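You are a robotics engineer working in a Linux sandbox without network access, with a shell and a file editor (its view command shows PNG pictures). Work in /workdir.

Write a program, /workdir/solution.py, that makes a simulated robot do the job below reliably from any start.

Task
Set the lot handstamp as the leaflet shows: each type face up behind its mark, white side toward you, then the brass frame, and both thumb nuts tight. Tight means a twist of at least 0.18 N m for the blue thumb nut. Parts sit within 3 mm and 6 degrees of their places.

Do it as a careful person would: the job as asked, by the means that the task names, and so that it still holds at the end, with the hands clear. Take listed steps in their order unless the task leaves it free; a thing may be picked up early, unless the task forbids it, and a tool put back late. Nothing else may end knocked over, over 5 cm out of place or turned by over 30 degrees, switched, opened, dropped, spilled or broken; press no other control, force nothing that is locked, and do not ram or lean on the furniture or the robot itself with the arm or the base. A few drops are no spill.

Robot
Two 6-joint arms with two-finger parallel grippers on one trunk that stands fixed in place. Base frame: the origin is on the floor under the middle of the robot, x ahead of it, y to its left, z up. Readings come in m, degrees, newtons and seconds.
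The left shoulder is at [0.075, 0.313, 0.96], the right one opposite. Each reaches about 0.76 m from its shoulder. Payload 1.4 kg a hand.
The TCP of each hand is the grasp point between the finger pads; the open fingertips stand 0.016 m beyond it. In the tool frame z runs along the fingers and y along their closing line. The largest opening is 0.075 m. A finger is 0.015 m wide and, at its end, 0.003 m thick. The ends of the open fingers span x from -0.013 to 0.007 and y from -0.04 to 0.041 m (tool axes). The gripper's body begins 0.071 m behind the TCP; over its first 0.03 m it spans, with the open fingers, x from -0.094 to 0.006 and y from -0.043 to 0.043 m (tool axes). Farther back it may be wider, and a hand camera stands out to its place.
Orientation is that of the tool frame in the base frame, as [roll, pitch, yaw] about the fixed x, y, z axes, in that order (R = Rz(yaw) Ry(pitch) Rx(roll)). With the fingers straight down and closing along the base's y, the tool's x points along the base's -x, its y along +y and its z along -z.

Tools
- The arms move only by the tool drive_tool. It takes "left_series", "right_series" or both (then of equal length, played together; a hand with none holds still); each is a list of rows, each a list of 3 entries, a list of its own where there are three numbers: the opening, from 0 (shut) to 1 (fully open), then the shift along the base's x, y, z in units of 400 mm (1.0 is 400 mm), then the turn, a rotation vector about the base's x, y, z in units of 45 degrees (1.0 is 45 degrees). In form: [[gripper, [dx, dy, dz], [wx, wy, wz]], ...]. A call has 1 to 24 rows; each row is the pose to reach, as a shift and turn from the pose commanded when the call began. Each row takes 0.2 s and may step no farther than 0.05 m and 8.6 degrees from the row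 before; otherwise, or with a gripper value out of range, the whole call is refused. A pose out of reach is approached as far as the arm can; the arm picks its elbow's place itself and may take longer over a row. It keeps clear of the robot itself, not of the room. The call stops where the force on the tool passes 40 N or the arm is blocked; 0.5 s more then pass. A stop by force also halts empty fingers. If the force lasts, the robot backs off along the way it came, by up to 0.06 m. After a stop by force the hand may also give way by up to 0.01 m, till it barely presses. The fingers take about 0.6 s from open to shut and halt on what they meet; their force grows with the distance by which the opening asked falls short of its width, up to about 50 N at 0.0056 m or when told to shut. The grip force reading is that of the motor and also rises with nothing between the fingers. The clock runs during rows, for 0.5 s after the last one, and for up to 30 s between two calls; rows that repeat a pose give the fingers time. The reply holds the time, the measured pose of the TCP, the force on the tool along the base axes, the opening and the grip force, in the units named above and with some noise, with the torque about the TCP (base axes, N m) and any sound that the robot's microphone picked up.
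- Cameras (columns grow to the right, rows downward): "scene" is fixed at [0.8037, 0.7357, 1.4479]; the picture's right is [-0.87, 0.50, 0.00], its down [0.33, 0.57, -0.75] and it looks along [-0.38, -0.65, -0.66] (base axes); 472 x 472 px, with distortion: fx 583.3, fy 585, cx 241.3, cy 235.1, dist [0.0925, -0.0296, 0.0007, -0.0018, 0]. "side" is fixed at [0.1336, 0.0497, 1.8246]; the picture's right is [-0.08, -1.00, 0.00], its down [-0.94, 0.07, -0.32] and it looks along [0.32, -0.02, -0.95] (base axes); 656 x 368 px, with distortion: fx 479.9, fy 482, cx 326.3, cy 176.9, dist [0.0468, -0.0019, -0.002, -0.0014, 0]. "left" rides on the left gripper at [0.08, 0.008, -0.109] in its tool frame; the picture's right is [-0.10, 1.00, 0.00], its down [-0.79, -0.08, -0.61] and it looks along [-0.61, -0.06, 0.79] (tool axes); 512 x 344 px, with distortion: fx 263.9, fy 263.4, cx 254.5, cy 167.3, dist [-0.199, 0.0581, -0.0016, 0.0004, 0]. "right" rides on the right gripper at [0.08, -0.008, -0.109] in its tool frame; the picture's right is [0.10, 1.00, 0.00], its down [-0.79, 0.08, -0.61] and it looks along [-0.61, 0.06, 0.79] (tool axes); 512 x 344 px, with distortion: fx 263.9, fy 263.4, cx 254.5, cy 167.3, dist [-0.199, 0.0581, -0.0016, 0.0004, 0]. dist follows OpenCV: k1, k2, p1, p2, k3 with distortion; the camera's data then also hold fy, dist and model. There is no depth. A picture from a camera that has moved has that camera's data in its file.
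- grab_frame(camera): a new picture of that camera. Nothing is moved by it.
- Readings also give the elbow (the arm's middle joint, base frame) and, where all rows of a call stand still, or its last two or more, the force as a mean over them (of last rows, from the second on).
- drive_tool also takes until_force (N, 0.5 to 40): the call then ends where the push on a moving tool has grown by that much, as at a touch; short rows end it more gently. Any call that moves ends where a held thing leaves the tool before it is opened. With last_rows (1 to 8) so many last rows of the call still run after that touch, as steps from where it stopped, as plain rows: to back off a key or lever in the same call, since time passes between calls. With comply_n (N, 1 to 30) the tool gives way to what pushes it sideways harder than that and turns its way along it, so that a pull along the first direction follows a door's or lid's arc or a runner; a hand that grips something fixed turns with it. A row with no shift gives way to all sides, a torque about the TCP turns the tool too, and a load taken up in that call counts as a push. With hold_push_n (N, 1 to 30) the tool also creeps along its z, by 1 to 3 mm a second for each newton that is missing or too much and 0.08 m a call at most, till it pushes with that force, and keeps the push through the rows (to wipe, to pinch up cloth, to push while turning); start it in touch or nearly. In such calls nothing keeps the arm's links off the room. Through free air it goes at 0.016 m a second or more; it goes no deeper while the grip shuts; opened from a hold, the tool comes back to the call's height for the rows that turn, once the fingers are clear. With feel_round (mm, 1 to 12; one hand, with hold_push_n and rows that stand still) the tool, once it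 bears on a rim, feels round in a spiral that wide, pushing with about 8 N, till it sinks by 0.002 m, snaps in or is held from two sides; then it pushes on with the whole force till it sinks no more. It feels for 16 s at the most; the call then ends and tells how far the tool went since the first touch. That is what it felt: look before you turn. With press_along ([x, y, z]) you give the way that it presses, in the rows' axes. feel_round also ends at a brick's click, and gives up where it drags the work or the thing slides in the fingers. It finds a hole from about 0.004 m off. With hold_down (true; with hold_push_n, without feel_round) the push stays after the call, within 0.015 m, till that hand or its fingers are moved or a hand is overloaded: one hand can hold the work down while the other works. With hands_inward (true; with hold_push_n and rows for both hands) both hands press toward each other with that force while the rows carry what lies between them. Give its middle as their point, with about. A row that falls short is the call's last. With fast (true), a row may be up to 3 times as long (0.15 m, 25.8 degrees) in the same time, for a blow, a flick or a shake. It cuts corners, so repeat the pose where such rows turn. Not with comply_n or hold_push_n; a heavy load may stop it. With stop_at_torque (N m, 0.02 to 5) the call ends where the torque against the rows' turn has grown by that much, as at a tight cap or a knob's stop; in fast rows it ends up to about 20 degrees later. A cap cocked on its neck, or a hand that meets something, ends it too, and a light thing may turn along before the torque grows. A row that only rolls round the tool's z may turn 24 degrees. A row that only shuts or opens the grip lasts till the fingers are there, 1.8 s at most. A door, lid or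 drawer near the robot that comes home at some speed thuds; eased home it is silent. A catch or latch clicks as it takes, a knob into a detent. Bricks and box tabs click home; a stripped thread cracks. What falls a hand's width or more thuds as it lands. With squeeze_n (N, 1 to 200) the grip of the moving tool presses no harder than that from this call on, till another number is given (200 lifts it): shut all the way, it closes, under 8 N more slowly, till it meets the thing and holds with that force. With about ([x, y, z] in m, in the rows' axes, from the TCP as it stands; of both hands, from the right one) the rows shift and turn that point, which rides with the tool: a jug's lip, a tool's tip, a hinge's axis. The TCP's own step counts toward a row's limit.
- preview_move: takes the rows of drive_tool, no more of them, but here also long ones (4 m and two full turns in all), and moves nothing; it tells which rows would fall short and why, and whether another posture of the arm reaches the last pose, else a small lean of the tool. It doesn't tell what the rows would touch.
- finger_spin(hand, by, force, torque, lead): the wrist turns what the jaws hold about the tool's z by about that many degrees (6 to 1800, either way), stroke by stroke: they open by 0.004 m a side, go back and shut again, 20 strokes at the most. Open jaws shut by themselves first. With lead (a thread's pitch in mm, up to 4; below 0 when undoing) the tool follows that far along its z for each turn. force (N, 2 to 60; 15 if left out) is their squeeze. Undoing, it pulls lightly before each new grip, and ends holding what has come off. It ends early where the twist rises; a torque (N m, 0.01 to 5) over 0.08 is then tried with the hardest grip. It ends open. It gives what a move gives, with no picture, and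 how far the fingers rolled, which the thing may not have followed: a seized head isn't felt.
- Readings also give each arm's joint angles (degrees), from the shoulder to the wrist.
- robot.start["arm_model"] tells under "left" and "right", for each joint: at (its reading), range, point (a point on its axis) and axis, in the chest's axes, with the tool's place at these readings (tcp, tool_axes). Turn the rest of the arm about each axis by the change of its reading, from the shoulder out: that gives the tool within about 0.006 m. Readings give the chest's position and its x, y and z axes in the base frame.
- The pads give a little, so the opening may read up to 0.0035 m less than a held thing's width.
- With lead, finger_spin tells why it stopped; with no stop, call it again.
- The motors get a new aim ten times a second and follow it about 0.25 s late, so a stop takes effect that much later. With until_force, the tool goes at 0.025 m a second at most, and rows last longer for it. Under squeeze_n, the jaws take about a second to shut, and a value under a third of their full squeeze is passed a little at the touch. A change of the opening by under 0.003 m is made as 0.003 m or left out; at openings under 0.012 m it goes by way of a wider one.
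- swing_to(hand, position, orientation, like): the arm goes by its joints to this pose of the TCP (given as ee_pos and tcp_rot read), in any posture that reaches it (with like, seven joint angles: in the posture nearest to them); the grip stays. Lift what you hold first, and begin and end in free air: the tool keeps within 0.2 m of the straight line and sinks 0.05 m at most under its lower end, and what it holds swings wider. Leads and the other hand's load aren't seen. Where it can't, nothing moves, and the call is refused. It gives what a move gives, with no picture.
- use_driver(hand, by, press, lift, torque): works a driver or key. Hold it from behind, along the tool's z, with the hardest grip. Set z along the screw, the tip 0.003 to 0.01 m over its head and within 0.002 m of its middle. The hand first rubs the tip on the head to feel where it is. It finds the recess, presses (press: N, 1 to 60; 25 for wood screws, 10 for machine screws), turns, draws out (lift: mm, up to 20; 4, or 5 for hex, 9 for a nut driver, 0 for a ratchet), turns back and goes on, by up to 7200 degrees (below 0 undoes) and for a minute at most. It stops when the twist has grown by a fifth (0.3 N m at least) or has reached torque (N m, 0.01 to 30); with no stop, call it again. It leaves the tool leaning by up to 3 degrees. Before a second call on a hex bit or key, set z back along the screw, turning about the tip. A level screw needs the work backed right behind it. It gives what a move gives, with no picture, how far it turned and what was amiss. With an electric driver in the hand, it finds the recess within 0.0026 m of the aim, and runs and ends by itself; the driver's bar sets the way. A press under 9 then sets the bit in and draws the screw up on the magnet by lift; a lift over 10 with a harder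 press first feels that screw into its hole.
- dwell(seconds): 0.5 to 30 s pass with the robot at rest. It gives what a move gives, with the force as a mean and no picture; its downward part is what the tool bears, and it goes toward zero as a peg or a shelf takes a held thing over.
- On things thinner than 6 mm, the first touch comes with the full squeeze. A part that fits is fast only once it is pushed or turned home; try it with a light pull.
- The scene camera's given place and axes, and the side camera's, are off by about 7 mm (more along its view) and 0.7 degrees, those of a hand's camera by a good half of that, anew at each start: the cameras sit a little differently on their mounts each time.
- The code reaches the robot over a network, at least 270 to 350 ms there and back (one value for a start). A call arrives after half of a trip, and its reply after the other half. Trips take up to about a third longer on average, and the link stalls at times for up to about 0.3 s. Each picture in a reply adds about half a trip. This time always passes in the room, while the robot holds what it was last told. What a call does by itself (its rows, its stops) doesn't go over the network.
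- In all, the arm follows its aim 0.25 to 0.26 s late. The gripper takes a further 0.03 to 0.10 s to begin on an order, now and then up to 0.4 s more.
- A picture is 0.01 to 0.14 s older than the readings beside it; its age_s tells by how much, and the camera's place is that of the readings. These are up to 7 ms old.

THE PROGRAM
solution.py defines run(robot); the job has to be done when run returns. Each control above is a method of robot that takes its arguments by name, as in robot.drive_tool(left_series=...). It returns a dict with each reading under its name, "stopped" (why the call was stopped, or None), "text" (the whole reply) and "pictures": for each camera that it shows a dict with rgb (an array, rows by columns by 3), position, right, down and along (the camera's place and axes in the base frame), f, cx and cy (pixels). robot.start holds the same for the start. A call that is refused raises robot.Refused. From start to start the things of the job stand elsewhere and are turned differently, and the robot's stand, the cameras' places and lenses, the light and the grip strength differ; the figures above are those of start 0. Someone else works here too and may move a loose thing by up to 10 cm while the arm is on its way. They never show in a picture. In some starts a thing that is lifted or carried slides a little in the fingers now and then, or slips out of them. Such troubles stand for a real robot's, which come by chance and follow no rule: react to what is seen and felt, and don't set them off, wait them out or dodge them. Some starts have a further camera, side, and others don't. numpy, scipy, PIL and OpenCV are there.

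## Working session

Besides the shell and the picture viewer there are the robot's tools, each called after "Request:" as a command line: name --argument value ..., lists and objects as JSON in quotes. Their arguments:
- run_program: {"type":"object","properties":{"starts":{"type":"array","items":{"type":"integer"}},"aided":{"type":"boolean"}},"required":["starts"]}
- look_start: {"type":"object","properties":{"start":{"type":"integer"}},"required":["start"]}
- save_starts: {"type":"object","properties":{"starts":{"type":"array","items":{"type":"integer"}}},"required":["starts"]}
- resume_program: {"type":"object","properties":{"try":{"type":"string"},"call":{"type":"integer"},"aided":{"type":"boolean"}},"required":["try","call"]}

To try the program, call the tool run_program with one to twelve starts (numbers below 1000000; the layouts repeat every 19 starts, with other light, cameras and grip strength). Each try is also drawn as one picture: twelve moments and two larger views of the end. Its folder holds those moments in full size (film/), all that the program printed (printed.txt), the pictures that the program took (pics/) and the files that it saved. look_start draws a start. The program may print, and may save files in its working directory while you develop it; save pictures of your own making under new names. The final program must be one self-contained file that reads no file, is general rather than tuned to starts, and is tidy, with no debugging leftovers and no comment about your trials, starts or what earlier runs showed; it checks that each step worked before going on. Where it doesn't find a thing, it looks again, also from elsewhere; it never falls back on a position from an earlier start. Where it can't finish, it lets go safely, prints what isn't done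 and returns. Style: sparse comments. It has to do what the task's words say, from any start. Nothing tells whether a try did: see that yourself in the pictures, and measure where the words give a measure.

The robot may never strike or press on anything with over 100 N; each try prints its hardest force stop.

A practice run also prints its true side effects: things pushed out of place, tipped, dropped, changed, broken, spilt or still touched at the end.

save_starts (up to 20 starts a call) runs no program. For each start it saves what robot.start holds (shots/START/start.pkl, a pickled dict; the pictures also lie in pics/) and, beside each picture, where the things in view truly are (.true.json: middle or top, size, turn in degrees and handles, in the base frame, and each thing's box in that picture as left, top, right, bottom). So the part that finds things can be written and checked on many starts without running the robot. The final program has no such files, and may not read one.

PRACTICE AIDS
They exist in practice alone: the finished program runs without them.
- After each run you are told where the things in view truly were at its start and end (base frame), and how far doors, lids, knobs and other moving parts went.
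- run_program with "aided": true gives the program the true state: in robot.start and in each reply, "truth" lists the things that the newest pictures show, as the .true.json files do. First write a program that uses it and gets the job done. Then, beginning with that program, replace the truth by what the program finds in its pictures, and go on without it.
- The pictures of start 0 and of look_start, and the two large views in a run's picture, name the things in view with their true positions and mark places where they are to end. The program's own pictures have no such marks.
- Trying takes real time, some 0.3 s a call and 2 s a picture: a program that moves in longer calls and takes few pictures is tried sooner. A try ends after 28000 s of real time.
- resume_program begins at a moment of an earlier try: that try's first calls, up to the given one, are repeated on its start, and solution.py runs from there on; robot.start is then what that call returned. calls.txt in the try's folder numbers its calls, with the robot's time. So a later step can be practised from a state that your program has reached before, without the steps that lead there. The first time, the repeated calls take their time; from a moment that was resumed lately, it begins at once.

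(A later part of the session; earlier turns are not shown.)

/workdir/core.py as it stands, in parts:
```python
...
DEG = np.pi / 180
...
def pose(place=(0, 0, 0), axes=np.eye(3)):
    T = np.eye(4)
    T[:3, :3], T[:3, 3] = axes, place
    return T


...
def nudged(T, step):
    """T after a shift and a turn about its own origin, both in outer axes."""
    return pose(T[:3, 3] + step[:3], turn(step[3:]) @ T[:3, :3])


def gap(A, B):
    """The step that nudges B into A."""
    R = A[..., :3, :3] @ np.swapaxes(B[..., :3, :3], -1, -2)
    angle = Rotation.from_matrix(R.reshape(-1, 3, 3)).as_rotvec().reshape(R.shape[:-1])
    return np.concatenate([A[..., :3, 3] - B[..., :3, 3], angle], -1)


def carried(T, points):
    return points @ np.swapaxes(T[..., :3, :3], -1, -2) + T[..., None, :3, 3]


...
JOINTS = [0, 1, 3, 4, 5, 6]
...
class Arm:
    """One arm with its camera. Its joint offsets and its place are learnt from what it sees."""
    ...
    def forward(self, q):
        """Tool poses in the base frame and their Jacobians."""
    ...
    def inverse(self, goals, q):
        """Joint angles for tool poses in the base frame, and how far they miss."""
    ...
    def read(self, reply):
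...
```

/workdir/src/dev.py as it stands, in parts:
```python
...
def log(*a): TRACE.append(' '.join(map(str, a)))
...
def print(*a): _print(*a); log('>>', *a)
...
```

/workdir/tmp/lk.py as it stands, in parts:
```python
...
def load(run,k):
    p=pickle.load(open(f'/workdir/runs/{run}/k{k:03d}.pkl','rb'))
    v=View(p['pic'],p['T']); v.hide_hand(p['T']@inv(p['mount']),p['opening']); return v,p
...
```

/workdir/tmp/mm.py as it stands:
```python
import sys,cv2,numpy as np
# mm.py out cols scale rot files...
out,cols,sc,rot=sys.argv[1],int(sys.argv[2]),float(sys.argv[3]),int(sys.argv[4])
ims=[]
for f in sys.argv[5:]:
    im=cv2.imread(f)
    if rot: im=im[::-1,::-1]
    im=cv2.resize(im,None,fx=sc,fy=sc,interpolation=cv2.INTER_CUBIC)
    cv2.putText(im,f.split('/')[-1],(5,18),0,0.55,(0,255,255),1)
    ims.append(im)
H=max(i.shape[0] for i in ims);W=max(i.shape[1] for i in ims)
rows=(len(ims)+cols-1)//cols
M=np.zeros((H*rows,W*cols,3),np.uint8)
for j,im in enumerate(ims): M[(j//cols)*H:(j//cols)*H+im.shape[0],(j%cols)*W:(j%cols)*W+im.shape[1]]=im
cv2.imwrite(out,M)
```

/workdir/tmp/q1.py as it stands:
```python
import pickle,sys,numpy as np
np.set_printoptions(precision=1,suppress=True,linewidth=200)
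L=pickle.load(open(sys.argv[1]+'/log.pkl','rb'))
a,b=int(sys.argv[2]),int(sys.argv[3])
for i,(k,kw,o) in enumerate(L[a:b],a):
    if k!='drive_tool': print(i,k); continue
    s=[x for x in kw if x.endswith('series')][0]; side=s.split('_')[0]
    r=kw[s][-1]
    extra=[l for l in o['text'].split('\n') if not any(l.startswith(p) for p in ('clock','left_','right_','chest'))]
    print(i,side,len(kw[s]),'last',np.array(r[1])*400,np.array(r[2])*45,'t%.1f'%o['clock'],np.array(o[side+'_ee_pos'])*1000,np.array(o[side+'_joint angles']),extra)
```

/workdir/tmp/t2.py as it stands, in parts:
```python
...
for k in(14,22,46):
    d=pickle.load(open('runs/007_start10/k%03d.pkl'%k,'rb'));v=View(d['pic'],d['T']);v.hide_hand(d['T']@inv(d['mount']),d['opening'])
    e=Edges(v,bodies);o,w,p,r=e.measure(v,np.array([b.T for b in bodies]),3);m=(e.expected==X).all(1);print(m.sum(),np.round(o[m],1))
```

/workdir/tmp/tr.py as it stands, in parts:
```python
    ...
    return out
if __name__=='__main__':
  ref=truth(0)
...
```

```bash
cd /workdir; cut -c1-200 runs/033_start100/trace.txt | sed -n 14,110p
```

```text
  view_from [ 0.  0. 25.] 60
    k007 r t37 0.80 [0.3 -3.0 -2.1 | -0.6 -0.1 -0.1] block:87/491 
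    k008 r t37 0.90 [-0.0 0.0 0.0 | 0.0 -0.0 0.0] block:88/492 
done survey clock 37 cpu 8
checkpoint c21 call 21
done choose_side clock 37 cpu 7
checkpoint c21 call 21
  pick right type 3[17.4 261.3 -0.1 | 0.0 -0.0 0.5] y90 t40 c3.3
    k009 r t51 0.71 [-0.5 -1.9 -3.9 | -0.5 0.0 -0.1] 3:48/78 7:84/76 
    k010 r t51 0.73 [0.0 0.1 -0.1 | -0.0 -0.1 0.0] 3:55/71 7:91/71 
   stock -type 9[-44.9 305.5 -0.1 | -0.4 -0.3 1.1] +type 4[-60.3 335.4 -12.0 | 0.0 0.0 -68.0]
    k011 r t58 0.72 [0.1 -0.6 -0.8 | -0.1 0.1 -0.1] E:73/65 5:44/83 3:65/67 7:91/106 
    k012 r t58 0.73 [-0.0 -0.1 -0.1 | -0.0 -0.0 0.0] E:67/69 5:50/83 3:72/61 7:90/103 
   stock -type 4[-60.3 335.4 -12.0 | 0.0 0.0 -68.0] +type 4[-43.8 306.5 0.2 | 0.6 -1.5 -101.6]!
     send 2 [15.8 257.5 29.9 | 31.1 -31.5 86.4] F[-1.3, -2.4, 0.0] M[0.03, 0.0, 0.01] o15.5 f16
    k013 r t66 0.64 [1.9 -2.0 -0.1 | -0.2 -0.1 -0.2] E:72/55 2:62/81 5:81/35 3:100/10 7:94/74 4:49/46 held [18.0 260.3 -5.1 | -0.1 -0.5 0.0]
    k014 r t69 0.75 [-0.4 -0.0 -0.5 | -0.1 -0.0 0.0] 5:100/3 3:18/36 7:88/91 held [18.1 260.1 36.3 | -0.4 -0.5 -0.0]
    k015 r t73 0.87 [-0.0 2.2 -2.8 | 0.3 0.3 0.1] block:94/279 3:69/36 held [-1.8 47.6 63.5 | 0.8 4.0 0.5] SLID [-3.5 -0.1 -4.1 | 0.0 -0.5 -0.0]
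    k016 r t77 0.88 [1.4 0.2 1.7 | 0.6 -0.0 -0.2] block:92/450 3:86/67 held [-1.9 45.9 35.0 | 0.6 4.4 -0.2]
     work [-1.0 50.6 14.8 | -0.5 5.0 0.1] F[0.4, -1.4, 5.5] M[-0.04, -0.02, 0.03] o15.5 f16
     work [-0.8 51.7 13.8 | -0.1 0.8 -0.4] F[-0.2, -3.5, 4.7] M[0.01, -0.04, 0.08] o15.5 f16
    k017 r t84 0.65 [1.2 -1.2 1.6 | 0.1 -0.1 -0.0] block:70/476 3:66/32 held [-0.3 50.6 15.6 | -0.2 1.3 -0.5]
    k018 r t89 0.81 [-0.1 0.2 0.4 | 0.1 0.1 -0.0] block:86/217 3:79/88 
  offset type 3[-0.1 49.0 16.0 | -0.0 0.0 -0.0] -> -0.6
done set_type clock 89 cpu 10
checkpoint c44 call 44
  view_from [ 15.8 169.5  17.9] 55
    k019 r t94 0.70 [0.4 -0.8 1.3 | -0.2 -0.0 0.0] block:91/260 4:72/49 
  view_from [-45.  305.6  15. ] 90
    k020 l t107 0.79 [0.4 -0.0 0.1 | -0.3 -0.1 0.1] block:83/144 
    k021 l t107 0.80 [-0.2 -0.1 -0.4 | -0.0 0.0 -0.0] block:88/144 
   stock -type 4[-44.0 306.4 -0.4 | -0.6 -2.5 -100.9] +type 9[-44.8 305.0 -0.2 | 0.1 -0.2 1.1]!
  pick left type 9[-44.8 305.0 -0.2 | 0.1 -0.2 1.1] y-90 t10 c0.5
    k022 l t116 0.63 [1.3 0.5 -0.5 | 0.0 -0.2 0.3] block:44/6 9:67/68 
    k023 l t121 0.65 [0.4 -0.8 0.1 | 0.1 -0.2 -0.1] block:0/2 E:89/65 5:69/107 9:68/84 
     send 2 [-45.0 303.2 36.8 | -7.8 -7.1 -89.5] F[-0.6, -0.2, -0.3] M[0.02, -0.03, 0.0] o15.4 f16
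    k024 l t129 0.64 [0.3 -1.2 0.3 | -0.0 -0.1 -0.1] E:92/26 5:71/125 9:79/47 held [-45.3 302.9 -0.3 | 0.5 0.5 0.1]
    k025 l t132 0.64 [0.3 -0.3 -1.2 | 0.0 -0.0 -0.0] 9:81/66 held [-44.3 302.8 45.1 | 0.3 -0.1 0.1]
    k026 l t136 0.17 FAILED [0.0 0.0 0.0 | 0.0 0.0 0.0]  held [2.8 27.2 68.1 | -1.3 3.0 -0.1]
    k027 l t141 0.80 [-6.9 4.8 -4.4 | 0.9 0.8 -0.3] block:93/240 3:40/24 9:71/49 held [-19.2 44.5 29.8 | 2.2 6.6 -0.1]
     work [-23.2 41.8 22.1 | 1.7 8.1 0.3] F[-1.3, -2.5, 4.2] M[0.13, 0.1, 0.0] o15.4 f17
     work [-21.0 39.2 25.8 | 0.1 3.3 -0.2] F[-2.0, -2.3, 6.1] M[0.12, 0.11, 0.04] o15.4 f17
    k028 l t150 0.84 [0.6 -1.9 0.7 | -0.1 -0.4 -0.1] block:90/242 3:13/35 9:84/49 held [-20.3 37.2 26.4 | -0.1 2.9 -0.3]
    k029 l t153 0.75 [-3.8 6.0 -1.4 | 0.8 0.8 -0.0] block:83/236 3:11/21 9:76/49 held [-18.9 37.6 30.3 | 0.9 6.6 -0.2]
     work [-17.8 37.2 24.9 | 0.9 6.9 -0.2] F[-1.6, -2.1, 5.4] M[0.11, 0.14, -0.01] o15.4 f17
    k030 l t161 0.18 FAILED [0.0 0.0 0.0 | 0.0 0.0 0.0]  held [-8.4 28.6 38.2 | -0.7 4.8 0.1]
     work [-11.3 34.3 23.8 | -0.5 5.4 -0.7] F[2.2, -1.7, 6.4] M[0.02, 0.06, -0.04] o15.4 f16
    k031 l t170 0.75 [4.3 0.2 0.9 | -0.4 -0.5 0.1] block:90/318 3:47/73 9:74/31 held [-9.3 35.6 25.0 | 0.2 5.0 -0.2]
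     work [-10.7 35.4 22.8 | 0.1 5.2 -0.8] F[-1.2, 0.6, 7.0] M[0.01, 0.09, 0.0] o15.4 f16
    k032 l t178 0.80 [2.6 -0.1 0.5 | -0.2 -0.3 0.1] block:84/309 3:64/62 9:74/33 held [-9.8 35.6 24.8 | 0.7 4.9 -0.2]
     work [-10.5 35.2 22.7 | 0.3 5.3 -0.8] F[2.8, -2.7, 10.8] M[0.01, 0.09, -0.03] o15.4 f16
>> Trouble: the type 9 would not go into the slot
  clear_hand
     send 3 [-6.9 35.0 59.8 | -12.7 -3.0 -89.7] F[2.0, -2.3, 10.0] M[-0.03, 0.05, 0.0] o15.4 f16
    k033 l t186 0.88 [1.6 -1.2 0.5 | -0.3 -0.3 -0.1] block:95/326 3:36/54 9:75/67 held [-40.1 57.9 36.0 | 5.6 10.0 -1.1]
  put left [-56.0 0.0 0.0 | 0.0 0.0 0.0]
    k034 l t189 0.69 [6.8 -1.6 0.8 | -0.7 -0.5 -0.0] block:83/593 3:18/136 9:51/60 held [-68.7 15.8 12.8 | 5.6 4.0 0.2]
    k035 l t199 0.64 [1.1 0.7 -2.1 | 0.2 -0.0 -0.1] block:86/506 3:68/109 9:5/83 
   stock -type 9[-74.2 24.9 0.0 | 0.0 0.0 0.3]
  view_from [-74.2  24.9  15. ] 90
    k036 l t205 0.82 [-1.1 1.6 -2.5 | 0.0 0.2 -0.1] block:70/261 
    k037 l t205 0.74 [-0.1 0.1 0.0 | -0.0 -0.0 -0.0] block:64/204 
   stock +type ?[-77.0 124.2 6.9 | -22.2 -115.4 115.4] +type ?[-16.1 -8.2 38.3 | -56.7 86.8 48.2] +type ?[-102.4 28.9 -4.9 | 64.9 -75.5 -75.6]! +type ?[-34.1 -54.1 18.9 | -5.3 -124.8 124.8]
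done set_type clock 205 cpu 22
>> Traceback (most recent call last):
  File "solution.py", line 1997, in run
    try: main(p)
         ~~~~^^^
  File "solution.py", line 2007, in main
    job = Dev(robot); finish(job, job.do)
                      ~~~~~~^^^^^^^^^^^^^
  File "solution.py", line 2003, in finish
    try: stage()
         ~~~~~^^
  File "solution.py", line 1877, in do
    self.set_line()
    ~~~~~~~~~~~~~^^
  File "solution.py", line 1729, in set_line
    self.persist(self.set_type)
    ~~~~~~~~~~~~^^^^^^^^^^^^^^^
  File "solution.py", line 1972, in persist
    try: return super().persist(step, *a, **k)
                ~~~~~~~~~~~~~~~^^^^^^^^^^^^^^^
  File "solution.py", line 1582, in persist
    return step(*arguments)
  File "solution.py", line 1668, in set_type
    arm = self.fetch('type ' + LINE[::side][count], at(0, 0, 0, 0))
  File "solution.py", line 1544, in fetch
    _, arm, grip, spot = self.plan(body, goal)
                         ~~~~~~~~~^^^^^^^^^^^^
  File "solution.py", line 1482, in plan
    cost += reach_costs(arm, tool[None])[0] + room_cost(obstacles, tool, grip)
            ~~~~~~~~~~~^^^^^^^^^^^^^^^^^
  File "solution.py", line 1080, in reach_costs
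    room = arm.joints_for(np.array([tools[downward], shifted(tools[downward], Z * 45)]))[1].min(0)
           ~~~~~~~~~~~~~~^^^^^^^^^^^^^^^^^^^^^^^^^^^^^^^^^^^^^^^^^^^^^^^^^^^^^^^^^^^^^^^
  File "solution.py", line 844, in joints_for
```

```bash
cd /workdir; ls runs/033_start100 | head -20 | tr '\n' ' '; ls runs/033_start100/film runs/033_start111/film | tr '\n' ' '; python tmp/q1.py runs/033_start100 60 85 | cut -c1-260; python tmp/mm.py tmp/m.png 2 0.7 0 runs/033_start100/k02[5-8].jpg
```

```text
c0.ck c21.ck c44.ck calls.txt film film.png k001.jpg k001.pkl k002.jpg k002.pkl k003.jpg k003.pkl k004.jpg k004.pkl k005.jpg k005.pkl k006.jpg k006.pkl k007.jpg k007.pkl runs/033_start100/film: 00_0s.png 01_12s.png 02_34s.png 03_57s.png 04_69s.png 05_87s.png 06_103s.png 07_129s.png 08_146s.png 09_168s.png 10_197s.png 11_210s.png  runs/033_start111/film: 00_0s.png 01_26s.png 02_61s.png 03_82s.png 04_110s.png 05_137s.png 06_175s.png 07_218s.png 08_275s.png 09_322s.png 10_401s.png 11_477s.png 60 left 15 last [  33.5 -276.1    4.2] [-1.7  6.7 -0.7] t136.4 [427.  -94.9 832.2] [ 47.4  70.8   0.   26.1  71.2  80.4 -44.4] ["left joints allow a turn about the tool's z of: [70.0, 0.0]"]
61 grab_frame
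62 left 3 last [ -2.9   1.4 -35.1] [ 0.8  0.1 -0. ] t139.1 [407.6 -78.2 787.1] [ 47.6  72.2   0.   33.6  69.1  80.1 -44.1] ["left joints allow a turn about the tool's z of: [70.0, -20.0]"]
63 left 3 last [ 8.1 -4.8 18.9] [-1.9 -2.3  0. ] t141.1 [414.2 -84.7 796.2] [ 47.5  70.4   0.   35.   66.7  80.  -44.1] ["left joints allow a turn about the tool's z of: [70.0, -20.0]"]
64 grab_frame
65 left 17 last [ 10.9  -5.6 -14.1] [-1.4 -1.1  0.5] t146.0 [410.7 -86.2 787.1] [ 47.4  72.2   0.   33.5  67.3  78.6 -43.7] ["left joints allow a turn about the tool's z of: [70.0, -20.0]"]
66 left 13 last [-3.2  7.5 -0.2] [ 0.1 -3.9  0.2] t149.6 [409.3 -87.6 793.4] [ 48.4  63.4   0.   49.4  55.7  81.  -43.4] ["left joints allow a turn about the tool's z of: [70.0, -170.0]"]
67 grab_frame
68 left 3 last [-2.1 -5.4  7.9] [ 0.8  5.7 -0.4] t151.9 [ 425.9 -104.7  815.2] [ 47.7  70.6   0.   30.5  65.7  78.9 -43.7] ["left joints allow a turn about the tool's z of: [70.0, -10.0]"]
69 left 2 last [ 2.2  6.  -5.2] [ 1.7 -0.3  0.2] t153.1 [417.8 -94.6 797.7] [ 47.6  73.    0.   29.6  68.1  79.  -44. ] ["left joints allow a turn about the tool's z of: [70.0, 0.0]"]
70 grab_frame
71 left 17 last [11.8 -7.2 -6.1] [-2.  -2.3  0.5] t158.3 [417.6 -92.9 791.4] [ 47.4  74.9   0.   27.2  69.5  78.7 -44.1] ["left joints allow a turn about the tool's z of: [70.0, -10.0]"]
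72 left 2 last [-4.9  3.1  9.6] [ 1.4  1.1 -0.2] t159.7 [419.1 -93.8 791.9] [ 47.4  77.    0.   22.7  71.9  78.9 -44.4] ["left joints allow a turn about the tool's z of: [70.0, 0.0]"]
73 left 2 last [-0.2  2.6 -4.2] [0.8 0.1 0.6] t161.1 [ 425.7 -100.6  806.4] [ 47.5  75.8   0.   22.   71.1  79.2 -43.9] ["left joints allow a turn about the tool's z of: [70.0, 0.0]"]
74 grab_frame
75 left 18 last [  2.8   2.1 -17.2] [ 0.1 -0.4 -0.3] t167.7 [423.1 -94.4 791.5] [ 47.2  71.8   0.   33.3  64.5  78.8 -44.9] ["left joints allow a turn about the tool's z of: [70.0, -20.0]"]
76 left 2 last [-4.2  2.  11.5] [1.  0.9 0.5] t168.9 [420.7 -94.3 792.4] [ 47.4  72.2   0.   32.4  65.6  79.  -44.4] ["left joints allow a turn about the tool's z of: [70.0, -10.0]"]
77 left 2 last [-1.9  4.4 -5.6] [1.2 0.4 0.1] t170.2 [420.6 -93.4 791.4] [ 47.3  72.4   0.   32.1  65.8  79.1 -44.4] ["left joints allow a turn about the tool's z of: [70.0, -10.0]"]
78 grab_frame
79 left 17 last [ -1.3   1.5 -19.4] [ 0.2  0.4 -0.5] t175.3 [420.2 -94.2 789.7] [ 47.4  71.9   0.   33.5  64.7  78.9 -44.8] ["left joints allow a turn about the tool's z of: [70.0, -20.0]"]
80 left 2 last [-3.4  1.2 13.3] [0.8 0.6 0.4] t176.6 [418.3 -93.2 790.8] [ 47.5  71.6   0.   33.8  65.   78.9 -44.5] ["left joints allow a turn about the tool's z of: [70.0, -10.0]"]
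81 left 2 last [-2.2  4.  -5.4] [1.1 0.6 0. ] t177.8 [419.  -93.9 791. ] [ 47.5  72.5   0.   32.1  65.9  79.2 -44.3] ["left joints allow a turn about the tool's z of: [70.0, -20.0]"]
82 grab_frame
83 left 19 last [ -0.    1.5 -19.9] [-0.1  0.3 -0.5] t183.2 [419.9 -93.9 789.2] [ 47.3  72.2   0.   33.   65.1  78.7 -44.8] ["left joints allow a turn about the tool's z of: [70.0, -20.0]"]
84 left 3 last [0. 0. 0.] [0. 0. 0.] t184.7 [419.8 -93.8 789. ] [ 47.3  72.2   0.   33.   65.1  78.7 -44.8] ["left joints allow a turn about the tool's z of: [70.0, -20.0]"]
```

View /workdir/tmp/m.png

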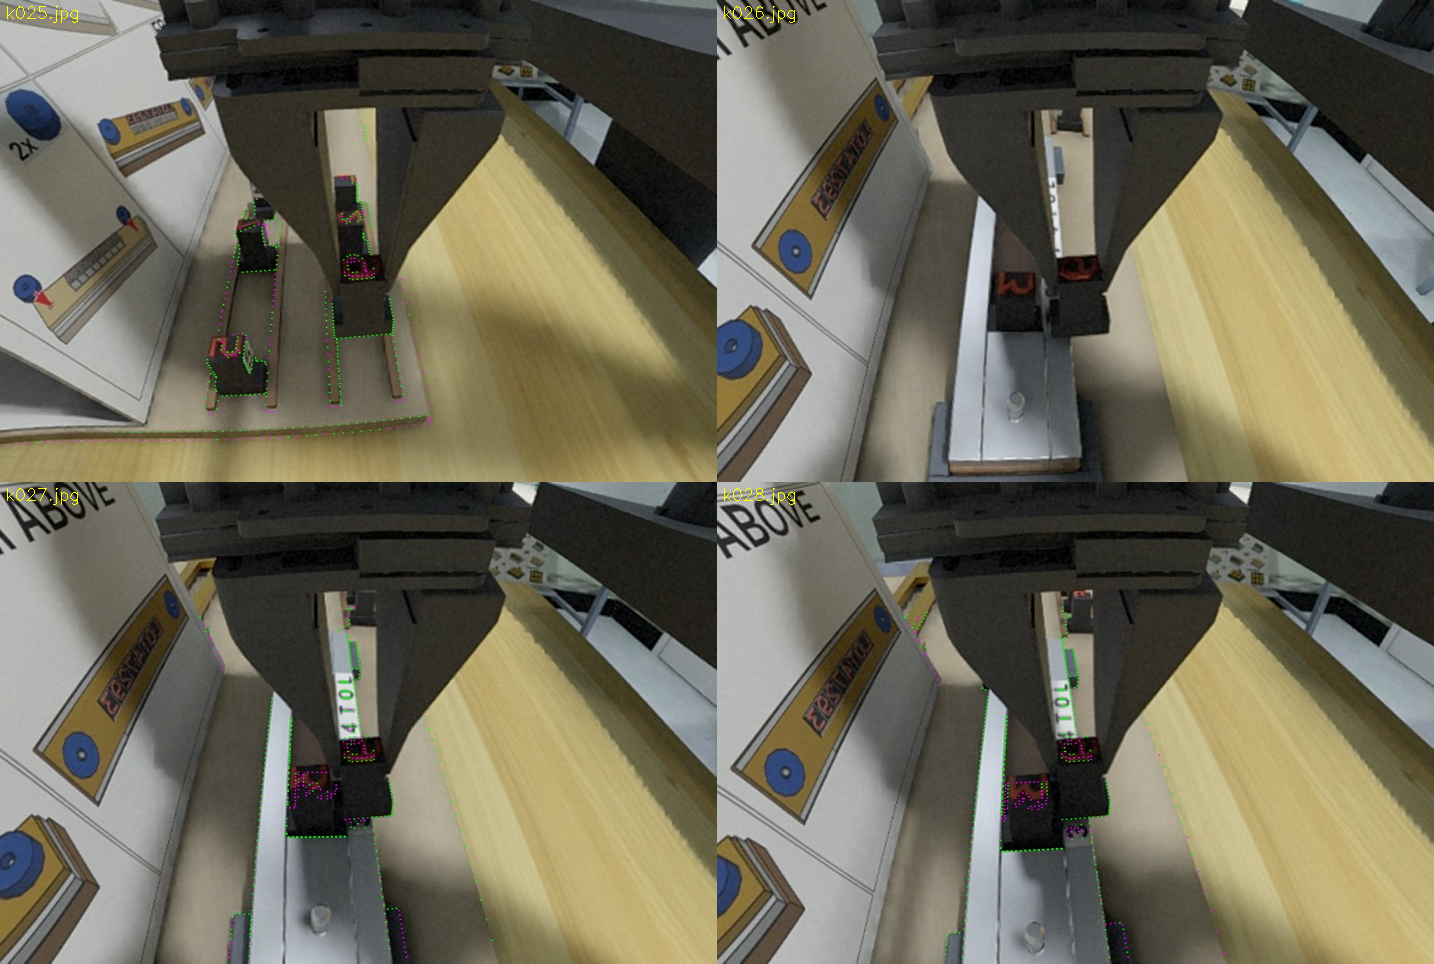

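```bash
cd /workdir; cat tmp/fake.py; cat > tmp/q2.py <<'E'
import pickle,sys,numpy as np
sys.path.insert(0,'/workdir'); sys.path.insert(0,'/workdir/tmp')
from core import *
np.set_printoptions(precision=1,suppress=True,linewidth=220)
run=sys.argv[1]; n=int(run.split('start')[1])
L=pickle.load(open(run+'/log.pkl','rb'))
class R: start=pickle.load(open('shots/%d/start.pkl'%n,'rb'))
arms={s:Arm(R,s) for s in ('left','right')}
cmd={s:a.forward(a.reading)[0] for s,a in arms.items()}
a,b=int(sys.argv[2]),int(sys.argv[3])
for i,(k,kw,o) in enumerate(L):
    if k!='drive_tool': continue
    s=[x for x in kw if x.endswith('series')][0]; side=s.split('_')[0]; arm=arms[side]
    r=kw[s][-1]
    cmd[side]=nudged(cmd[side],np.r_[np.array(r[1])*400,np.array(r[2])*45*DEG])
    arm.read(o)
    if o['stopped']: cmd[side]=arm.forward(arm.reading)[0]
    q,miss=arm.inverse(cmd[side],arm.reading)
    g=gap(cmd[side],arm.forward(arm.reading)[0])
    if a<=i<b: print(i,side[0],len(kw[s]),'cmd-read',g[:3],g[3:]/DEG,'q',(q-arm.reading)/DEG,'%.1f'%miss,'rd-j',arm.reading/DEG-np.array(o[side+'_joint angles'])[JOINTS],'elb %.0f'%(arm.reading[2]/DEG),'OUT'*('out of reach' in o['text']))
E
python tmp/q2.py runs/033_start100 44 90
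```

```text
import sys,pickle,json,glob,time; sys.path.insert(0,'/workdir')
import numpy as np
exec(open('/workdir/core.py').read()+open('/workdir/src/dev.py').read())
ORG={0:(528,100),1:(528,-100),2:(428,-50),3:(528,100),4:(428,-50),5:(428,-100),6:(428,-100),7:(428,-100),8:(478,50),9:(428,-50),10:(428,0),11:(528,-100),12:(528,0),13:(528,50),14:(528,50),15:(478,0),16:(528,100),17:(478,50),18:(478,50)}
FRAME_PLACE=(115,-213,12)
class Fake:
    Refused=Exception
    def __init__(s,n): s.start=pickle.load(open(f'/workdir/shots/{n}/start.pkl','rb'))
def job(n):
    j=Job(Fake(n))
    for a in j.arms: a.base=pose(-np.array((*ORG[n%19],722.)))
    return j
44 r 15 cmd-read [-1.   0.1 -4.5] [-0.4  0.1 -0.1] q [ 0.2  0.6 -0.1 -0.1  0.2  0.2] 0.0 rd-j [ 0.   0.   0.  -0.  -0.1 -0.1] elb 64 
46 r 24 cmd-read [-2.1  1.7 -0.2] [ 0.8 -0.1  0.2] q [-0.4 -0.2  0.3  0.4 -0.7 -0.6] 0.0 rd-j [ 0.  -0.  -0.   0.1  0.   0. ] elb 111 
47 l 13 cmd-read [-1.  -0.7 -4.6] [0.4 0.6 0.3] q [ 0.3  1.  -0.1 -0.1  0.3  0.5] 0.0 rd-j [-0.  -0.   0.1 -0.   0.  -0. ] elb 121 
50 l 15 cmd-read [ 0.9 -2.8 -1.9] [-0.5  0.2 -0.9] q [ 0.1  0.6 -0.4 -0.1 -0.7 -0.7] 0.0 rd-j [-0.  -0.   0.  -0.  -0.1 -0. ] elb 120 
52 l 3 cmd-read [-2.7 -1.6 -5.3] [ 0.1  0.9 -0.8] q [ 0.3  1.  -0.1  0.  -0.3 -0.5] 0.0 rd-j [-0.1 -0.1  0.  -0.  -0.   0. ] elb 122 
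54 l 3 cmd-read [-2.2 -0.5 -4.8] [-0.2  0.9 -0.4] q [-0.1  0.9 -0.1 -0.  -0.6 -0.3] 0.0 rd-j [-0.   0.   0.  -0.1 -0.  -0.1] elb 123 
55 l 2 cmd-read [ 1.1 -2.3 -2. ] [-0.4  0.4 -0.2] q [ 0.   0.7 -0.7  0.2 -0.6 -0.1] 0.0 rd-j [ 0.  -0.1  0.1 -0.1 -0.   0.1] elb 122 
56 l 2 cmd-read [ 0.8 -1.4 -1.8] [-0.2  0.4 -0.1] q [-0.   0.6 -0.6  0.2 -0.4 -0.1] 0.0 rd-j [-0.   0.   0.1 -0.1 -0.   0. ] elb 122 
58 l 4 cmd-read [ 4.4 -3.2  5.5] [-0.7 -0.6 -0. ] q [ 0.  -0.4 -0.9  0.4 -0.4  0. ] 0.0 rd-j [-0.   0.   0.1 -0.1  0.1 -0. ] elb 119 
60 l 15 cmd-read [ -2.9   5.4 -11. ] [ 1.3  1.5 -0.1] q [-0.2  1.5 -0.5  1.1 -0.3 -0.3] 0.0 rd-j [-0.  -0.   0.1 -0.1 -0.1 -0. ] elb 26 
62 l 3 cmd-read [13.7 -9.9 -1. ] [-2.7 -3.2 -0.2] q [-0.2 -0.8  1.8 -5.1  0.5 -0.4] 0.0 rd-j [-0.   0.  -0.1  0.1 -0.1 -0. ] elb 33 
63 l 3 cmd-read [15.1 -8.1  8.8] [-2.7 -3.7 -0.2] q [-0.3 -1.7  1.6 -4.2  0.8 -0.7] 0.0 rd-j [ 0.   0.3 -0.6  0.4  0.  -0. ] elb 34 
65 l 17 cmd-read [ 29.5 -12.2   3.8] [-3.7 -6.5  0.2] q [-0.7 -0.7  0.9 -7.1  2.1 -0.9] 0.0 rd-j [ 0.   0.2 -0.4  0.2 -0.  -0.1] elb 33 
66 l 13 cmd-read [27.7 -3.3 -2.6] [-1.9 -5.7  0.5] q [-1.   0.   1.3 -6.3  2.7 -1.3] 0.0 rd-j [ 0.  -0.   0.2 -0.1  0.  -0. ] elb 50 
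68 l 3 cmd-read [  9.1   8.4 -16.5] [ 1.6 -0.3  0.2] q [-0.9  3.1 -2.6  0.6  1.1 -1. ] 0.0 rd-j [-0.1  0.2 -0.4  0.2 -0.  -0.1] elb 30 
69 l 2 cmd-read [19.3  4.3 -4.3] [ 0.4 -3.1  0.4] q [-1.   2.1 -3.1 -0.6  2.4 -1. ] 0.0 rd-j [ 0.   0.1 -0.2  0.2 -0.   0. ] elb 29 
71 l 17 cmd-read [31.3 -4.6 -4.1] [-2.  -6.2  1. ] q [-1.1  0.5  0.2 -6.3  3.1 -0.7] 0.0 rd-j [ 0.  -0.1  0.1 -0.  -0.  -0. ] elb 27 
72 l 2 cmd-read [24.9 -0.6  5. ] [-0.8 -4.8  1. ] q [-0.9  3.4 -7.8  0.6  3.  -0.5] 0.0 rd-j [ 0.  -0.2  0.4 -0.2  0.   0. ] elb 23 
73 l 2 cmd-read [ 18.1   8.8 -13.8] [ 1.9 -2.9  1.1] q [-0.9  5.1 -7.2  1.6  3.4 -0.5] 0.0 rd-j [-0.1 -0.1  0.1 -0.1 -0.1  0. ] elb 22 
75 l 18 cmd-read [ 23.5   4.6 -16.1] [ 1.6 -3.8  1.6] q [-0.9  5.7 -7.6  0.5  3.9 -0.1] 0.0 rd-j [-0.   0.1 -0.1  0.   0.   0. ] elb 33 
76 l 2 cmd-read [21.7  6.5 -5.5] [ 2.2 -3.3  1.7] q [ -0.9   8.8 -16.4   6.9   4.    0.1] 0.0 rd-j [-0.   0.2 -0.5  0.2 -0.   0. ] elb 32 
77 l 2 cmd-read [ 19.9  10.  -10.1] [ 3.2 -2.9  1.6] q [ -0.9   9.  -15.7   7.1   4.3   0. ] 0.0 rd-j [ 0.1 -0.1  0.2 -0.1  0.   0.1] elb 32 
79 l 17 cmd-read [ 19.   12.3 -27.8] [ 3.7 -2.4  1.7] q [-1.   7.3 -8.3  2.   4.3 -0. ] 0.0 rd-j [ 0.  -0.   0.1 -0.1 -0.  -0. ] elb 34 
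80 l 2 cmd-read [ 17.6  12.5 -15.6] [ 4.3 -2.1  1.8] q [ -0.9  10.8 -18.3   9.1   4.6   0.3] 0.0 rd-j [-0.  -0.1  0.4 -0.2 -0.  -0. ] elb 34 
81 l 2 cmd-read [ 14.7  17.2 -21.2] [ 5.1 -1.4  1.6] q [ -1.   10.8 -17.    9.    4.6  -0. ] 0.0 rd-j [ 0. -0.  0.  0.  0.  0.] elb 32 
83 l 19 cmd-read [ 13.8  18.7 -39.2] [ 5.5 -1.3  1.5] q [-1.   8.8 -8.9  3.2  4.7 -0.1] 0.0 rd-j [ 0.  -0.   0.1 -0.1 -0.  -0. ] elb 33 
84 l 3 cmd-read [ 13.9  18.6 -39. ] [ 5.5 -1.3  1.5] q [-1.   8.9 -9.1  3.3  4.7 -0.1] 0.0 rd-j [ 0.  -0.1  0.3 -0.2 -0.  -0. ] elb 33 
85 l 4 cmd-read [32.2 -0.1  9.1] [-0.2 -5.6  1.4] q [ -1.3   5.2 -12.6   3.6   4.   -0.2] 0.0 rd-j [ 0.   0.  -0.1  0.   0.   0. ] elb 34 
87 l 5 cmd-read [25.   1.3 -4. ] [ 0.7 -4.7  0.9] q [-0.9  2.3 -3.4 -0.9  4.3 -0.6] 0.0 rd-j [ 0.  -0.1  0.2 -0.1 -0.  -0. ] elb 45 
89 l 3 cmd-read [ 29.3  -5.1 -17.8] [-0.8 -5.2  0.4] q [-1.1  3.7 -3.1 -4.1  3.7 -1.2] 0.0 rd-j [-0.   0.  -0.1  0.1  0.   0. ] elb 51 
```

```bash
cd /workdir; python tmp/q2.py runs/033_start111 30 56; python tmp/q2.py runs/033_start111 122 152; python - <<'E'
import pickle
L=pickle.load(open('runs/033_start111/log.pkl','rb'))
for i in (133,139,145): print([l for l in L[i][2]['text'].split('\n') if 'reach' in l], L[i][2].keys() if i==133 else '')
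E
```

```text
31 l 4 cmd-read [ 3.1 -2.3  9.7] [-0.4 -1.2  0.1] q [ 0.1 -1.2 -0.3  0.2 -0.1  0.3] 0.0 rd-j [-0.1 -0.1 -0.1  0.1 -0.  -0.1] elb 66 
33 l 24 cmd-read [-1.5 -3.3 -4.2] [-0.2  0.4  0.2] q [ 0.3  0.5  0.1 -0.4 -0.3  0.5] 0.0 rd-j [ 0. -0. -0.  0.  0.  0.] elb 37 
34 l 1 cmd-read [-1.8 -3.1 -4.1] [-0.3  0.5  0.3] q [ 0.3  0.4  0.2 -0.3 -0.5  0.5] 0.0 rd-j [ 0.   0.2 -0.4  0.3  0.   0. ] elb 37 
36 l 3 cmd-read [-3.9 -2.3 -9.6] [-0.2  0.7 -0.2] q [ 0.2  0.5  1.3 -1.3 -0.5  0. ] 0.0 rd-j [ 0.   0.1 -0.1 -0.   0.   0. ] elb 40 
38 l 14 cmd-read [ 3.3 -3.8 -7.3] [-0.8 -1.1  0.3] q [ 0.1 -0.2  2.1 -3.4 -0.4  0.5] 0.0 rd-j [-0.   0.2 -0.4  0.3  0.   0.1] elb 37 
39 l 2 cmd-read [ 3.5  0.1 11. ] [-0.8 -1.3  0.2] q [-0.2 -2.1  1.7 -1.2 -0.2 -0.1] 0.0 rd-j [-0.1  0.1 -0.3  0.2  0.  -0. ] elb 41 
40 l 2 cmd-read [4.1 1.5 7.9] [-0.1 -0.9  0.7] q [-0.2 -1.1  0.3 -0.2  0.2  0.5] 0.0 rd-j [ 0.   0.  -0.1  0.  -0.  -0. ] elb 42 
42 l 14 cmd-read [-1.2  0.4 -2.9] [ 0.1 -0.1  0.2] q [ 0.1 -0.7  2.  -1.4  0.1  0.2] 0.0 rd-j [ 0.   0.1 -0.2  0.2 -0.  -0.1] elb 38 
43 l 2 cmd-read [1.8 3.  9.4] [ 0.1 -0.5 -0. ] q [-0.3 -1.1 -0.   0.7  0.2 -0.3] 0.0 rd-j [ 0.1 -0.1  0.1 -0.1 -0.  -0. ] elb 43 
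45 l 16 cmd-read [ 0.   1.7 -3.1] [0.2 0.  0.3] q [-0.1 -0.1  0.8 -0.6  0.2  0.2] 0.0 rd-j [-0.  -0.1  0.2 -0.1 -0.   0. ] elb 39 
46 l 2 cmd-read [1.1 2.9 9.5] [-0.1 -0.4  0.3] q [-0.3 -1.4  0.6  0.4  0.1 -0. ] 0.0 rd-j [-0.   0.1 -0.1  0.1 -0.   0. ] elb 42 
48 l 17 cmd-read [-1.8  3.2 -3.8] [0.4 0.1 0.3] q [-0.1 -0.9  2.7 -1.5  0.3  0.2] 0.0 rd-j [-0.   0.2 -0.5  0.2  0.  -0. ] elb 37 
49 l 2 cmd-read [1.  4.5 6.4] [ 0.3 -0.1  0.6] q [-0.4 -0.9  0.3  0.6  0.3  0.2] 0.0 rd-j [ 0.1  0.  -0.2  0.1 -0.  -0. ] elb 42 
50 l 2 cmd-read [ 1.2  2.9 -1.9] [-0.   0.2  0.3] q [-0.4  0.3 -0.2  0.  -0.1 -0.1] 0.0 rd-j [ 0.  0. -0. -0.  0.  0.] elb 42 
52 l 19 cmd-read [-3.5  4.  -5.6] [ 0.7  1.1 -0.2] q [-0.2  0.7 -0.4  1.   0.3 -0.4] 0.0 rd-j [ 0.  -0.  -0.  -0.1 -0.   0. ] elb 40 
53 l 3 cmd-read [-3.5  3.7 -5.4] [ 0.7  1.  -0.3] q [-0.1  0.6 -0.2  0.8  0.3 -0.4] 0.0 rd-j [-0.   0.1 -0.1  0.1 -0.   0.1] elb 40 
54 l 4 cmd-read [ 3.9  1.  14.5] [-0.4 -1.5  0. ] q [-0.2 -1.8  0.3 -0.1  0.1 -0.2] 0.0 rd-j [ 0.   0.1 -0.2  0.1  0.1  0. ] elb 33 
122 l 5 cmd-read [ 3.5 -5.7  7.2] [-1.  -1.9  0.2] q [ 0.4 -3.1  4.6 -3.8 -0.3  0.6] 0.0 rd-j [-0.   0.1 -0.2  0.   0.   0. ] elb 26 
124 l 3 cmd-read [-2.4 -1.4  1.9] [ 0.  -0.6 -0.2] q [ 0.3 -2.2  3.8 -2.2  0.2  0.1] 0.0 rd-j [-0.   0.1 -0.1  0.1  0.1 -0. ] elb 34 
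125 l 3 cmd-read [-0.7 -1.9  3.8] [-0.4 -1.5 -0.5] q [ 0.3 -3.5  6.  -4.1  0.1 -0.3] 0.0 rd-j [ 0.   0.2 -0.4  0.3 -0.   0.1] elb 33 
127 l 15 cmd-read [ 4.4 -5.4 14.7] [-1.1 -3.4 -0. ] q [  0.4  -9.4  15.8 -10.    0.2   0.4] 0.0 rd-j [ 0.  -0.2  0.5 -0.3  0.  -0. ] elb 18 OUT
128 l 8 cmd-read [-26.1   0.9 -27.9] [ 2.3  4.2 -0.4] q [ 1.1 -0.3  6.1 -1.2  0.7  0.7] 0.0 rd-j [ 0.   0.1 -0.1  0.   0.   0. ] elb 46 
130 l 4 cmd-read [ 5.7 -6.  10.3] [-1.8 -3.5  0.1] q [ 0.3 -6.1 10.  -7.9 -0.4  0.4] 0.0 rd-j [ 0.   0.1 -0.3  0.2 -0.   0. ] elb 27 
131 l 2 cmd-read [  8.7 -10.4  25.5] [-2.4 -5.   0.4] q [ 0.6 -7.5  9.4 -7.7 -0.5  1. ] 0.0 rd-j [ 0.   0.3 -0.5  0.3 -0.   0. ] elb 31 
133 l 16 cmd-read [ 14.8 -11.9  28.8] [-2.8 -6.8  0.1] q [  0.6 -12.4  18.9 -14.   -0.2   0.7] 0.0 rd-j [ 0.   0.5 -1.   0.5 -0.   0. ] elb 17 OUT
134 l 9 cmd-read [-24.4  -4.1 -22.4] [ 1.6  3.3 -0.7] q [ 1.5 -0.7  5.8 -1.5  0.4  0.7] 0.0 rd-j [-0.   0.  -0.1 -0.  -0.   0. ] elb 48 
136 l 4 cmd-read [ 2.4 -7.8  4.1] [-1.6 -2.9  0.4] q [ 0.6 -5.5 10.3 -8.2 -0.5  0.9] 0.0 rd-j [ 0.1 -0.1  0.1 -0.1  0.   0.1] elb 29 
137 l 2 cmd-read [  8.7 -13.7  17.9] [-2.2 -4.9  0.3] q [ 1.  -5.3  7.  -7.2 -0.3  1.3] 0.0 rd-j [ 0.1  0.  -0.   0.   0.1  0.1] elb 35 
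139 l 19 cmd-read [ 12.8 -11.6  20.3] [-2.7 -7.   0. ] q [  0.6  32.3 -11.8   2.7  -0.1   0.4] 295.8 rd-j [-0.   1.6 -3.2  1.7 -0.1  0. ] elb 14 OUT
140 l 10 cmd-read [-23.5  -4.7 -25.2] [ 1.3  1.7 -0.5] q [ 1.6 -2.2  9.7 -5.5  0.7  1. ] 0.0 rd-j [ 0.   0.  -0.2  0.1 -0.1 -0. ] elb 46 
142 l 4 cmd-read [  9.2 -10.2   9.5] [-2.5 -5.7  0.2] q [  0.6  -8.4  15.  -12.9  -0.4   0.8] 0.0 rd-j [ 0.   0.1 -0.2  0.1  0.1  0.1] elb 27 
143 l 2 cmd-read [  6.2 -10.3  15.2] [-2.3 -5.5  0.4] q [  0.8  -8.6  14.1 -11.6  -0.1   1.2] 0.0 rd-j [-0.   0.3 -0.7  0.4 -0.  -0. ] elb 31 
145 l 19 cmd-read [ 5.6 -5.2 -4.4] [-1.3 -4.5  0.2] q [  0.4 -11.1  23.8 -17.5   0.4   0.6] 0.0 rd-j [-0. -0. -0. -0.  0. -0.] elb 16 OUT
146 l 3 cmd-read [12.2 -5.8 15. ] [-2.2 -6.7  0.2] q [  0.2  -8.6  14.1 -12.6   0.3   0.4] 0.0 rd-j [ 0.   0.3 -0.6  0.3  0.1  0.1] elb 30 
147 l 2 cmd-read [14.4 -6.8 13.5] [-2.4 -7.2  0.1] q [  0.2  -8.1  13.7 -13.2   0.3   0.3] 0.0 rd-j [-0.   0.1 -0.3  0.1  0.   0.1] elb 32 
149 l 21 cmd-read [21.6 -6.9 16.7] [-3.4 -9.5 -0.1] q [ -0.1 -14.4  25.8 -21.5   0.3  -0.1] 0.0 rd-j [ 0.1 -0.1  0.1 -0.   0.   0.1] elb 18 OUT
150 l 11 cmd-read [-0.8 -9.4 -5.8] [ -2.6 -10.5   0.2] q [  1.4  34.3 -11.8   4.    1.6   1.2] 299.9 rd-j [ 0.   2.1 -4.3  2.2  0.  -0. ] elb 14 OUT
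["left hand out of reach, approached as far as the arm can: row 11 (row 11: the arm can't take that pose from this posture; short by 0.006 m and 0.0 degrees)"] dict_keys(['stopped', 'text', 'clock', 'left_ee_pos', 'left_tcp_rot', 'left_contact_force', 'left_wrist_torque', 'left_opening', 'left_finger_force', 'left_joint angles', 'left_elbow', 'left hand out of reach, approached as far as the arm can', 'right_ee_pos', 'right_tcp_rot', 'right_contact_force', 'right_wrist_torque', 'right_opening', 'right_finger_force', 'right_joint angles', 'right_elbow', "left joints allow a turn about the tool's z of", 'chest position', 'chest axes', 'stops so far'])
['left hand out of reach, approached as far as the arm can: row 13 (row 13: joint 4 at its end (1 is at the shoulder); short by 0.003 m and 0.0 degrees)'] 
["left hand out of reach, approached as far as the arm can: row 11 (row 11: the arm can't take that pose from this posture; short by 0.005 m and 0.0 degrees)"] 
```

```bash
cd /workdir; ls runs | tr '\n' ' '; cat > tmp/flex.py <<'E'
import pickle,sys,numpy as np,glob,re
sys.path.insert(0,'/workdir')
from core import *
from scipy.optimize import least_squares
np.set_printoptions(precision=2,suppress=True,linewidth=220)
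def data(run):
    n=int(run.split('start')[1])
    L=pickle.load(open(run+'/log.pkl','rb'))
    class R: start=pickle.load(open('shots/%d/start.pkl'%n,'rb'))
    arms={s:Arm(R,s) for s in ('left','right')}
    tr=open(run+'/trace.txt').read()
    share={int(m[1]):float(m[2]) for m in re.finditer(r'k(\d\d\d) . t\d+ ([\d.]+)',tr)}
    cnt={'left':0,'right':0}; k=0; out={'left':[],'right':[]}
    for i,(c,kw,o) in enumerate(L):
        if c=='drive_tool':
            for a in arms.values(): a.read(o)
        elif c=='grab_frame':
            s=kw['camera']; cnt[s]+=1
            if cnt[s]<=2: continue
            k+=1; p=pickle.load(open(run+'/k%03d.pkl'%k,'rb')); assert p['side']==s
            if share[k]>0.55: out[s].append((k,arms[s].reading.copy(),p['T']@inv(p['mount']),share[k]))
    return arms,out
def feats(arm,q):
    T,J,piv=arm.forward(q)
    # torque of a weight at the wrist, at the elbow, at the hand
    def tq(p,n): return np.cross(p[:,None]-piv,-Z).reshape(len(q),6,3), n
    axes=np.swapaxes(J[:,3:],1,2)
    hand=carried(T,np.array([[-30.,0,-90]]))[:,0]
    f=lambda p:(np.cross(p[:,None]-piv,-Z)*axes).sum(-1)/1000
    return f(hand),f(piv[:,2])
if __name__=='__main__':
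  for run in sys.argv[1:]:
    arms,out=data(run)
    for s,d in out.items():
        if len(d)<8: continue
        arm=arms[s]; q=np.array([x[1] for x in d]); T=np.array([x[2] for x in d])
        h,e=feats(arm,q)
        base0=T[0]@inv(arm.forward(q[0])[0]); base0=pose(T[0][:3,3]-arm.forward(q[0])[0][:3,3])
        for mode in (0,1):
            def res(x,raw=False):
                dq=np.tile(x[6:12],(len(q),1))
                if mode: dq[:,1:5]+=x[12:16]*h[:,1:5]
                g=gap(T,nudged(base0,x[:6]*(1,1,1,DEG,DEG,DEG))@arm.forward(q+dq*DEG)[0])
                g[:,3:]/=DEG
                if raw: return g
                return np.r_[(g*(1,1,1,3,3,3)).ravel(),x[:3]/50,x[3:6]/(.4,.4,2),x[6:12]/3,x[12:]/10]
            r=least_squares(res,np.zeros(16),loss='soft_l1'); g=res(r.x,True)
            print(run,s,len(d),'mode',mode,'off',r.x[6:12],'flex deg/m',r.x[12:],'rms',np.sqrt((g**2).mean(0)),'max',abs(g).max(0))
        for x,gg in zip(d,g):
            if abs(gg[:3]).max()>2: print('   ',x[0],x[3],gg,x[1]/DEG)
E
python tmp/flex.py runs/033_start100 runs/033_start111
```

```text
002_start1 003_start0 004_start0 005_start10 006_start10 007_start10 008_start10 009_start10 010_start10 011_start10 012_start10 013_start10 014_start10 015_start10 016_start10 017_start10 018_start10 019_start12 020_start12 021_start10 022_start10 023_start10 024_start10 025_start10 026_start10 027_start10 028_start10 029_start10 031_start100 031_start103 031_start106 031_start108 031_start111 031_start114 032_start100 032_start103 032_start108 032_start111 033_start100 033_start111 runs/033_start100 left 19 mode 0 off [-0.54  1.34 -1.64  7.37 -1.01  1.8 ] flex deg/m [0. 0. 0. 0.] rms [2.36 1.49 0.84 0.3  0.31 0.15] max [6.33 4.2  2.28 0.85 0.98 0.33]
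runs/033_start100 left 19 mode 1 off [-0.49  0.23 -1.59  7.43 -0.74  1.87] flex deg/m [ 1.68  0.67  3.94 -0.13] rms [2.32 1.49 0.83 0.29 0.28 0.14] max [6.26 4.22 2.05 0.81 0.87 0.32]
    27 0.8 [-3.3   0.67 -0.6   0.32  0.47 -0.13] [ 47.51  70.74  34.36  67.13  80.04 -44.1 ]
    28 0.84 [-2.66 -2.07  0.84 -0.12 -0.09 -0.11] [ 48.41  63.38  49.62  55.58  81.05 -43.41]
    29 0.75 [-6.26  4.22 -0.73  0.75  0.87 -0.1 ] [ 47.6   73.07  29.39  68.26  78.98 -43.98]
    32 0.8 [ 0.48  2.26  0.65 -0.11 -0.18  0.17] [ 47.55  72.46  32.14  65.91  79.21 -44.29]
    34 0.69 [ 4.58 -1.52  2.05 -0.81 -0.49 -0.12] [ 55.61  67.66  45.11  60.4   83.4  -36.01]
    35 0.64 [ 3.32  0.61 -0.71 -0.25 -0.07 -0.24] [ 55.69  66.46  45.98  64.38  83.49 -36.03]
    36 0.82 [ 2.06  0.42 -1.03 -0.05  0.21  0.  ] [55.89 42.59 78.88 45.05 99.14 52.86]
runs/033_start100 right 16 mode 0 off [-0.    0.91 -0.65 -2.23  0.5   0.22] flex deg/m [0. 0. 0. 0.] rms [0.58 0.85 1.01 0.2  0.14 0.16] max [1.06 1.53 3.58 0.58 0.25 0.31]
runs/033_start100 right 16 mode 1 off [-0.01  0.19 -0.35 -2.18  0.66  0.14] flex deg/m [ 1.11 -0.86  2.33  0.76] rms [0.6  0.87 1.03 0.18 0.16 0.13] max [1.13 1.64 3.71 0.56 0.29 0.28]
    15 0.87 [-1.13  1.   -3.71  0.04  0.29  0.14] [ 22.87  39.35  92.85  36.12  50.74 -60.93]
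runs/033_start111 left 66 mode 0 off [-0.24  1.47 -0.71 -2.82 -2.96  3.49] flex deg/m [0. 0. 0. 0.] rms [1.32 1.22 1.05 0.13 0.46 0.17] max [4.89 4.14 5.33 0.36 1.82 0.43]
runs/033_start111 left 66 mode 1 off [-0.1  -2.41  0.69 -1.8  -2.8   3.67] flex deg/m [ 4.7  -3.47  0.34 -1.09] rms [1.36 1.19 0.99 0.16 0.34 0.17] max [4.96 4.28 4.79 0.41 1.59 0.44]
    9 0.7 [ 1.45 -2.34 -0.23 -0.15 -0.35 -0.22] [ 15.06  56.18  64.44  67.12 100.44 -59.17]
    29 0.66 [-2.36  0.18 -2.75  0.08  0.8  -0.06] [ 20.57  72.02  34.26  74.48  81.93 106.92]
    43 0.59 [-1.6   2.1   0.91 -0.1   0.56  0.26] [ 20.52  75.16  30.55  77.98  81.96 106.83]
    45 0.7 [ 3.22  1.38  2.93 -0.41 -0.52  0.01] [ 20.36  71.83  35.16  74.81  81.69 107.06]
    47 0.6 [-4.96  4.28 -4.79  0.15  1.59  0.27] [ 20.7   73.79  30.69  77.38  81.66 107.28]
    68 0.61 [-2.55  2.5  -1.95  0.09  0.6   0.18] [ 20.42  71.67  35.41  75.1   82.21 107.02]
    71 0.81 [-4.12  0.25  0.92 -0.33  0.71  0.02] [ 21.66  75.96  29.95  84.25  84.42 107.96]
    72 0.59 [-1.82  2.53  0.59 -0.33  0.57  0.33] [ 22.37  72.78  27.04  77.92  84.75 109.19]
    81 0.59 [-2.23  1.16 -1.32  0.08  0.39  0.17] [ 20.88  73.06  33.12  76.12  82.13 107.55]
    89 0.87 [-2.98 -0.69 -1.72  0.15  0.59  0.1 ] [ 17.78  50.78  80.81  50.86  84.4  104.6 ]
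```

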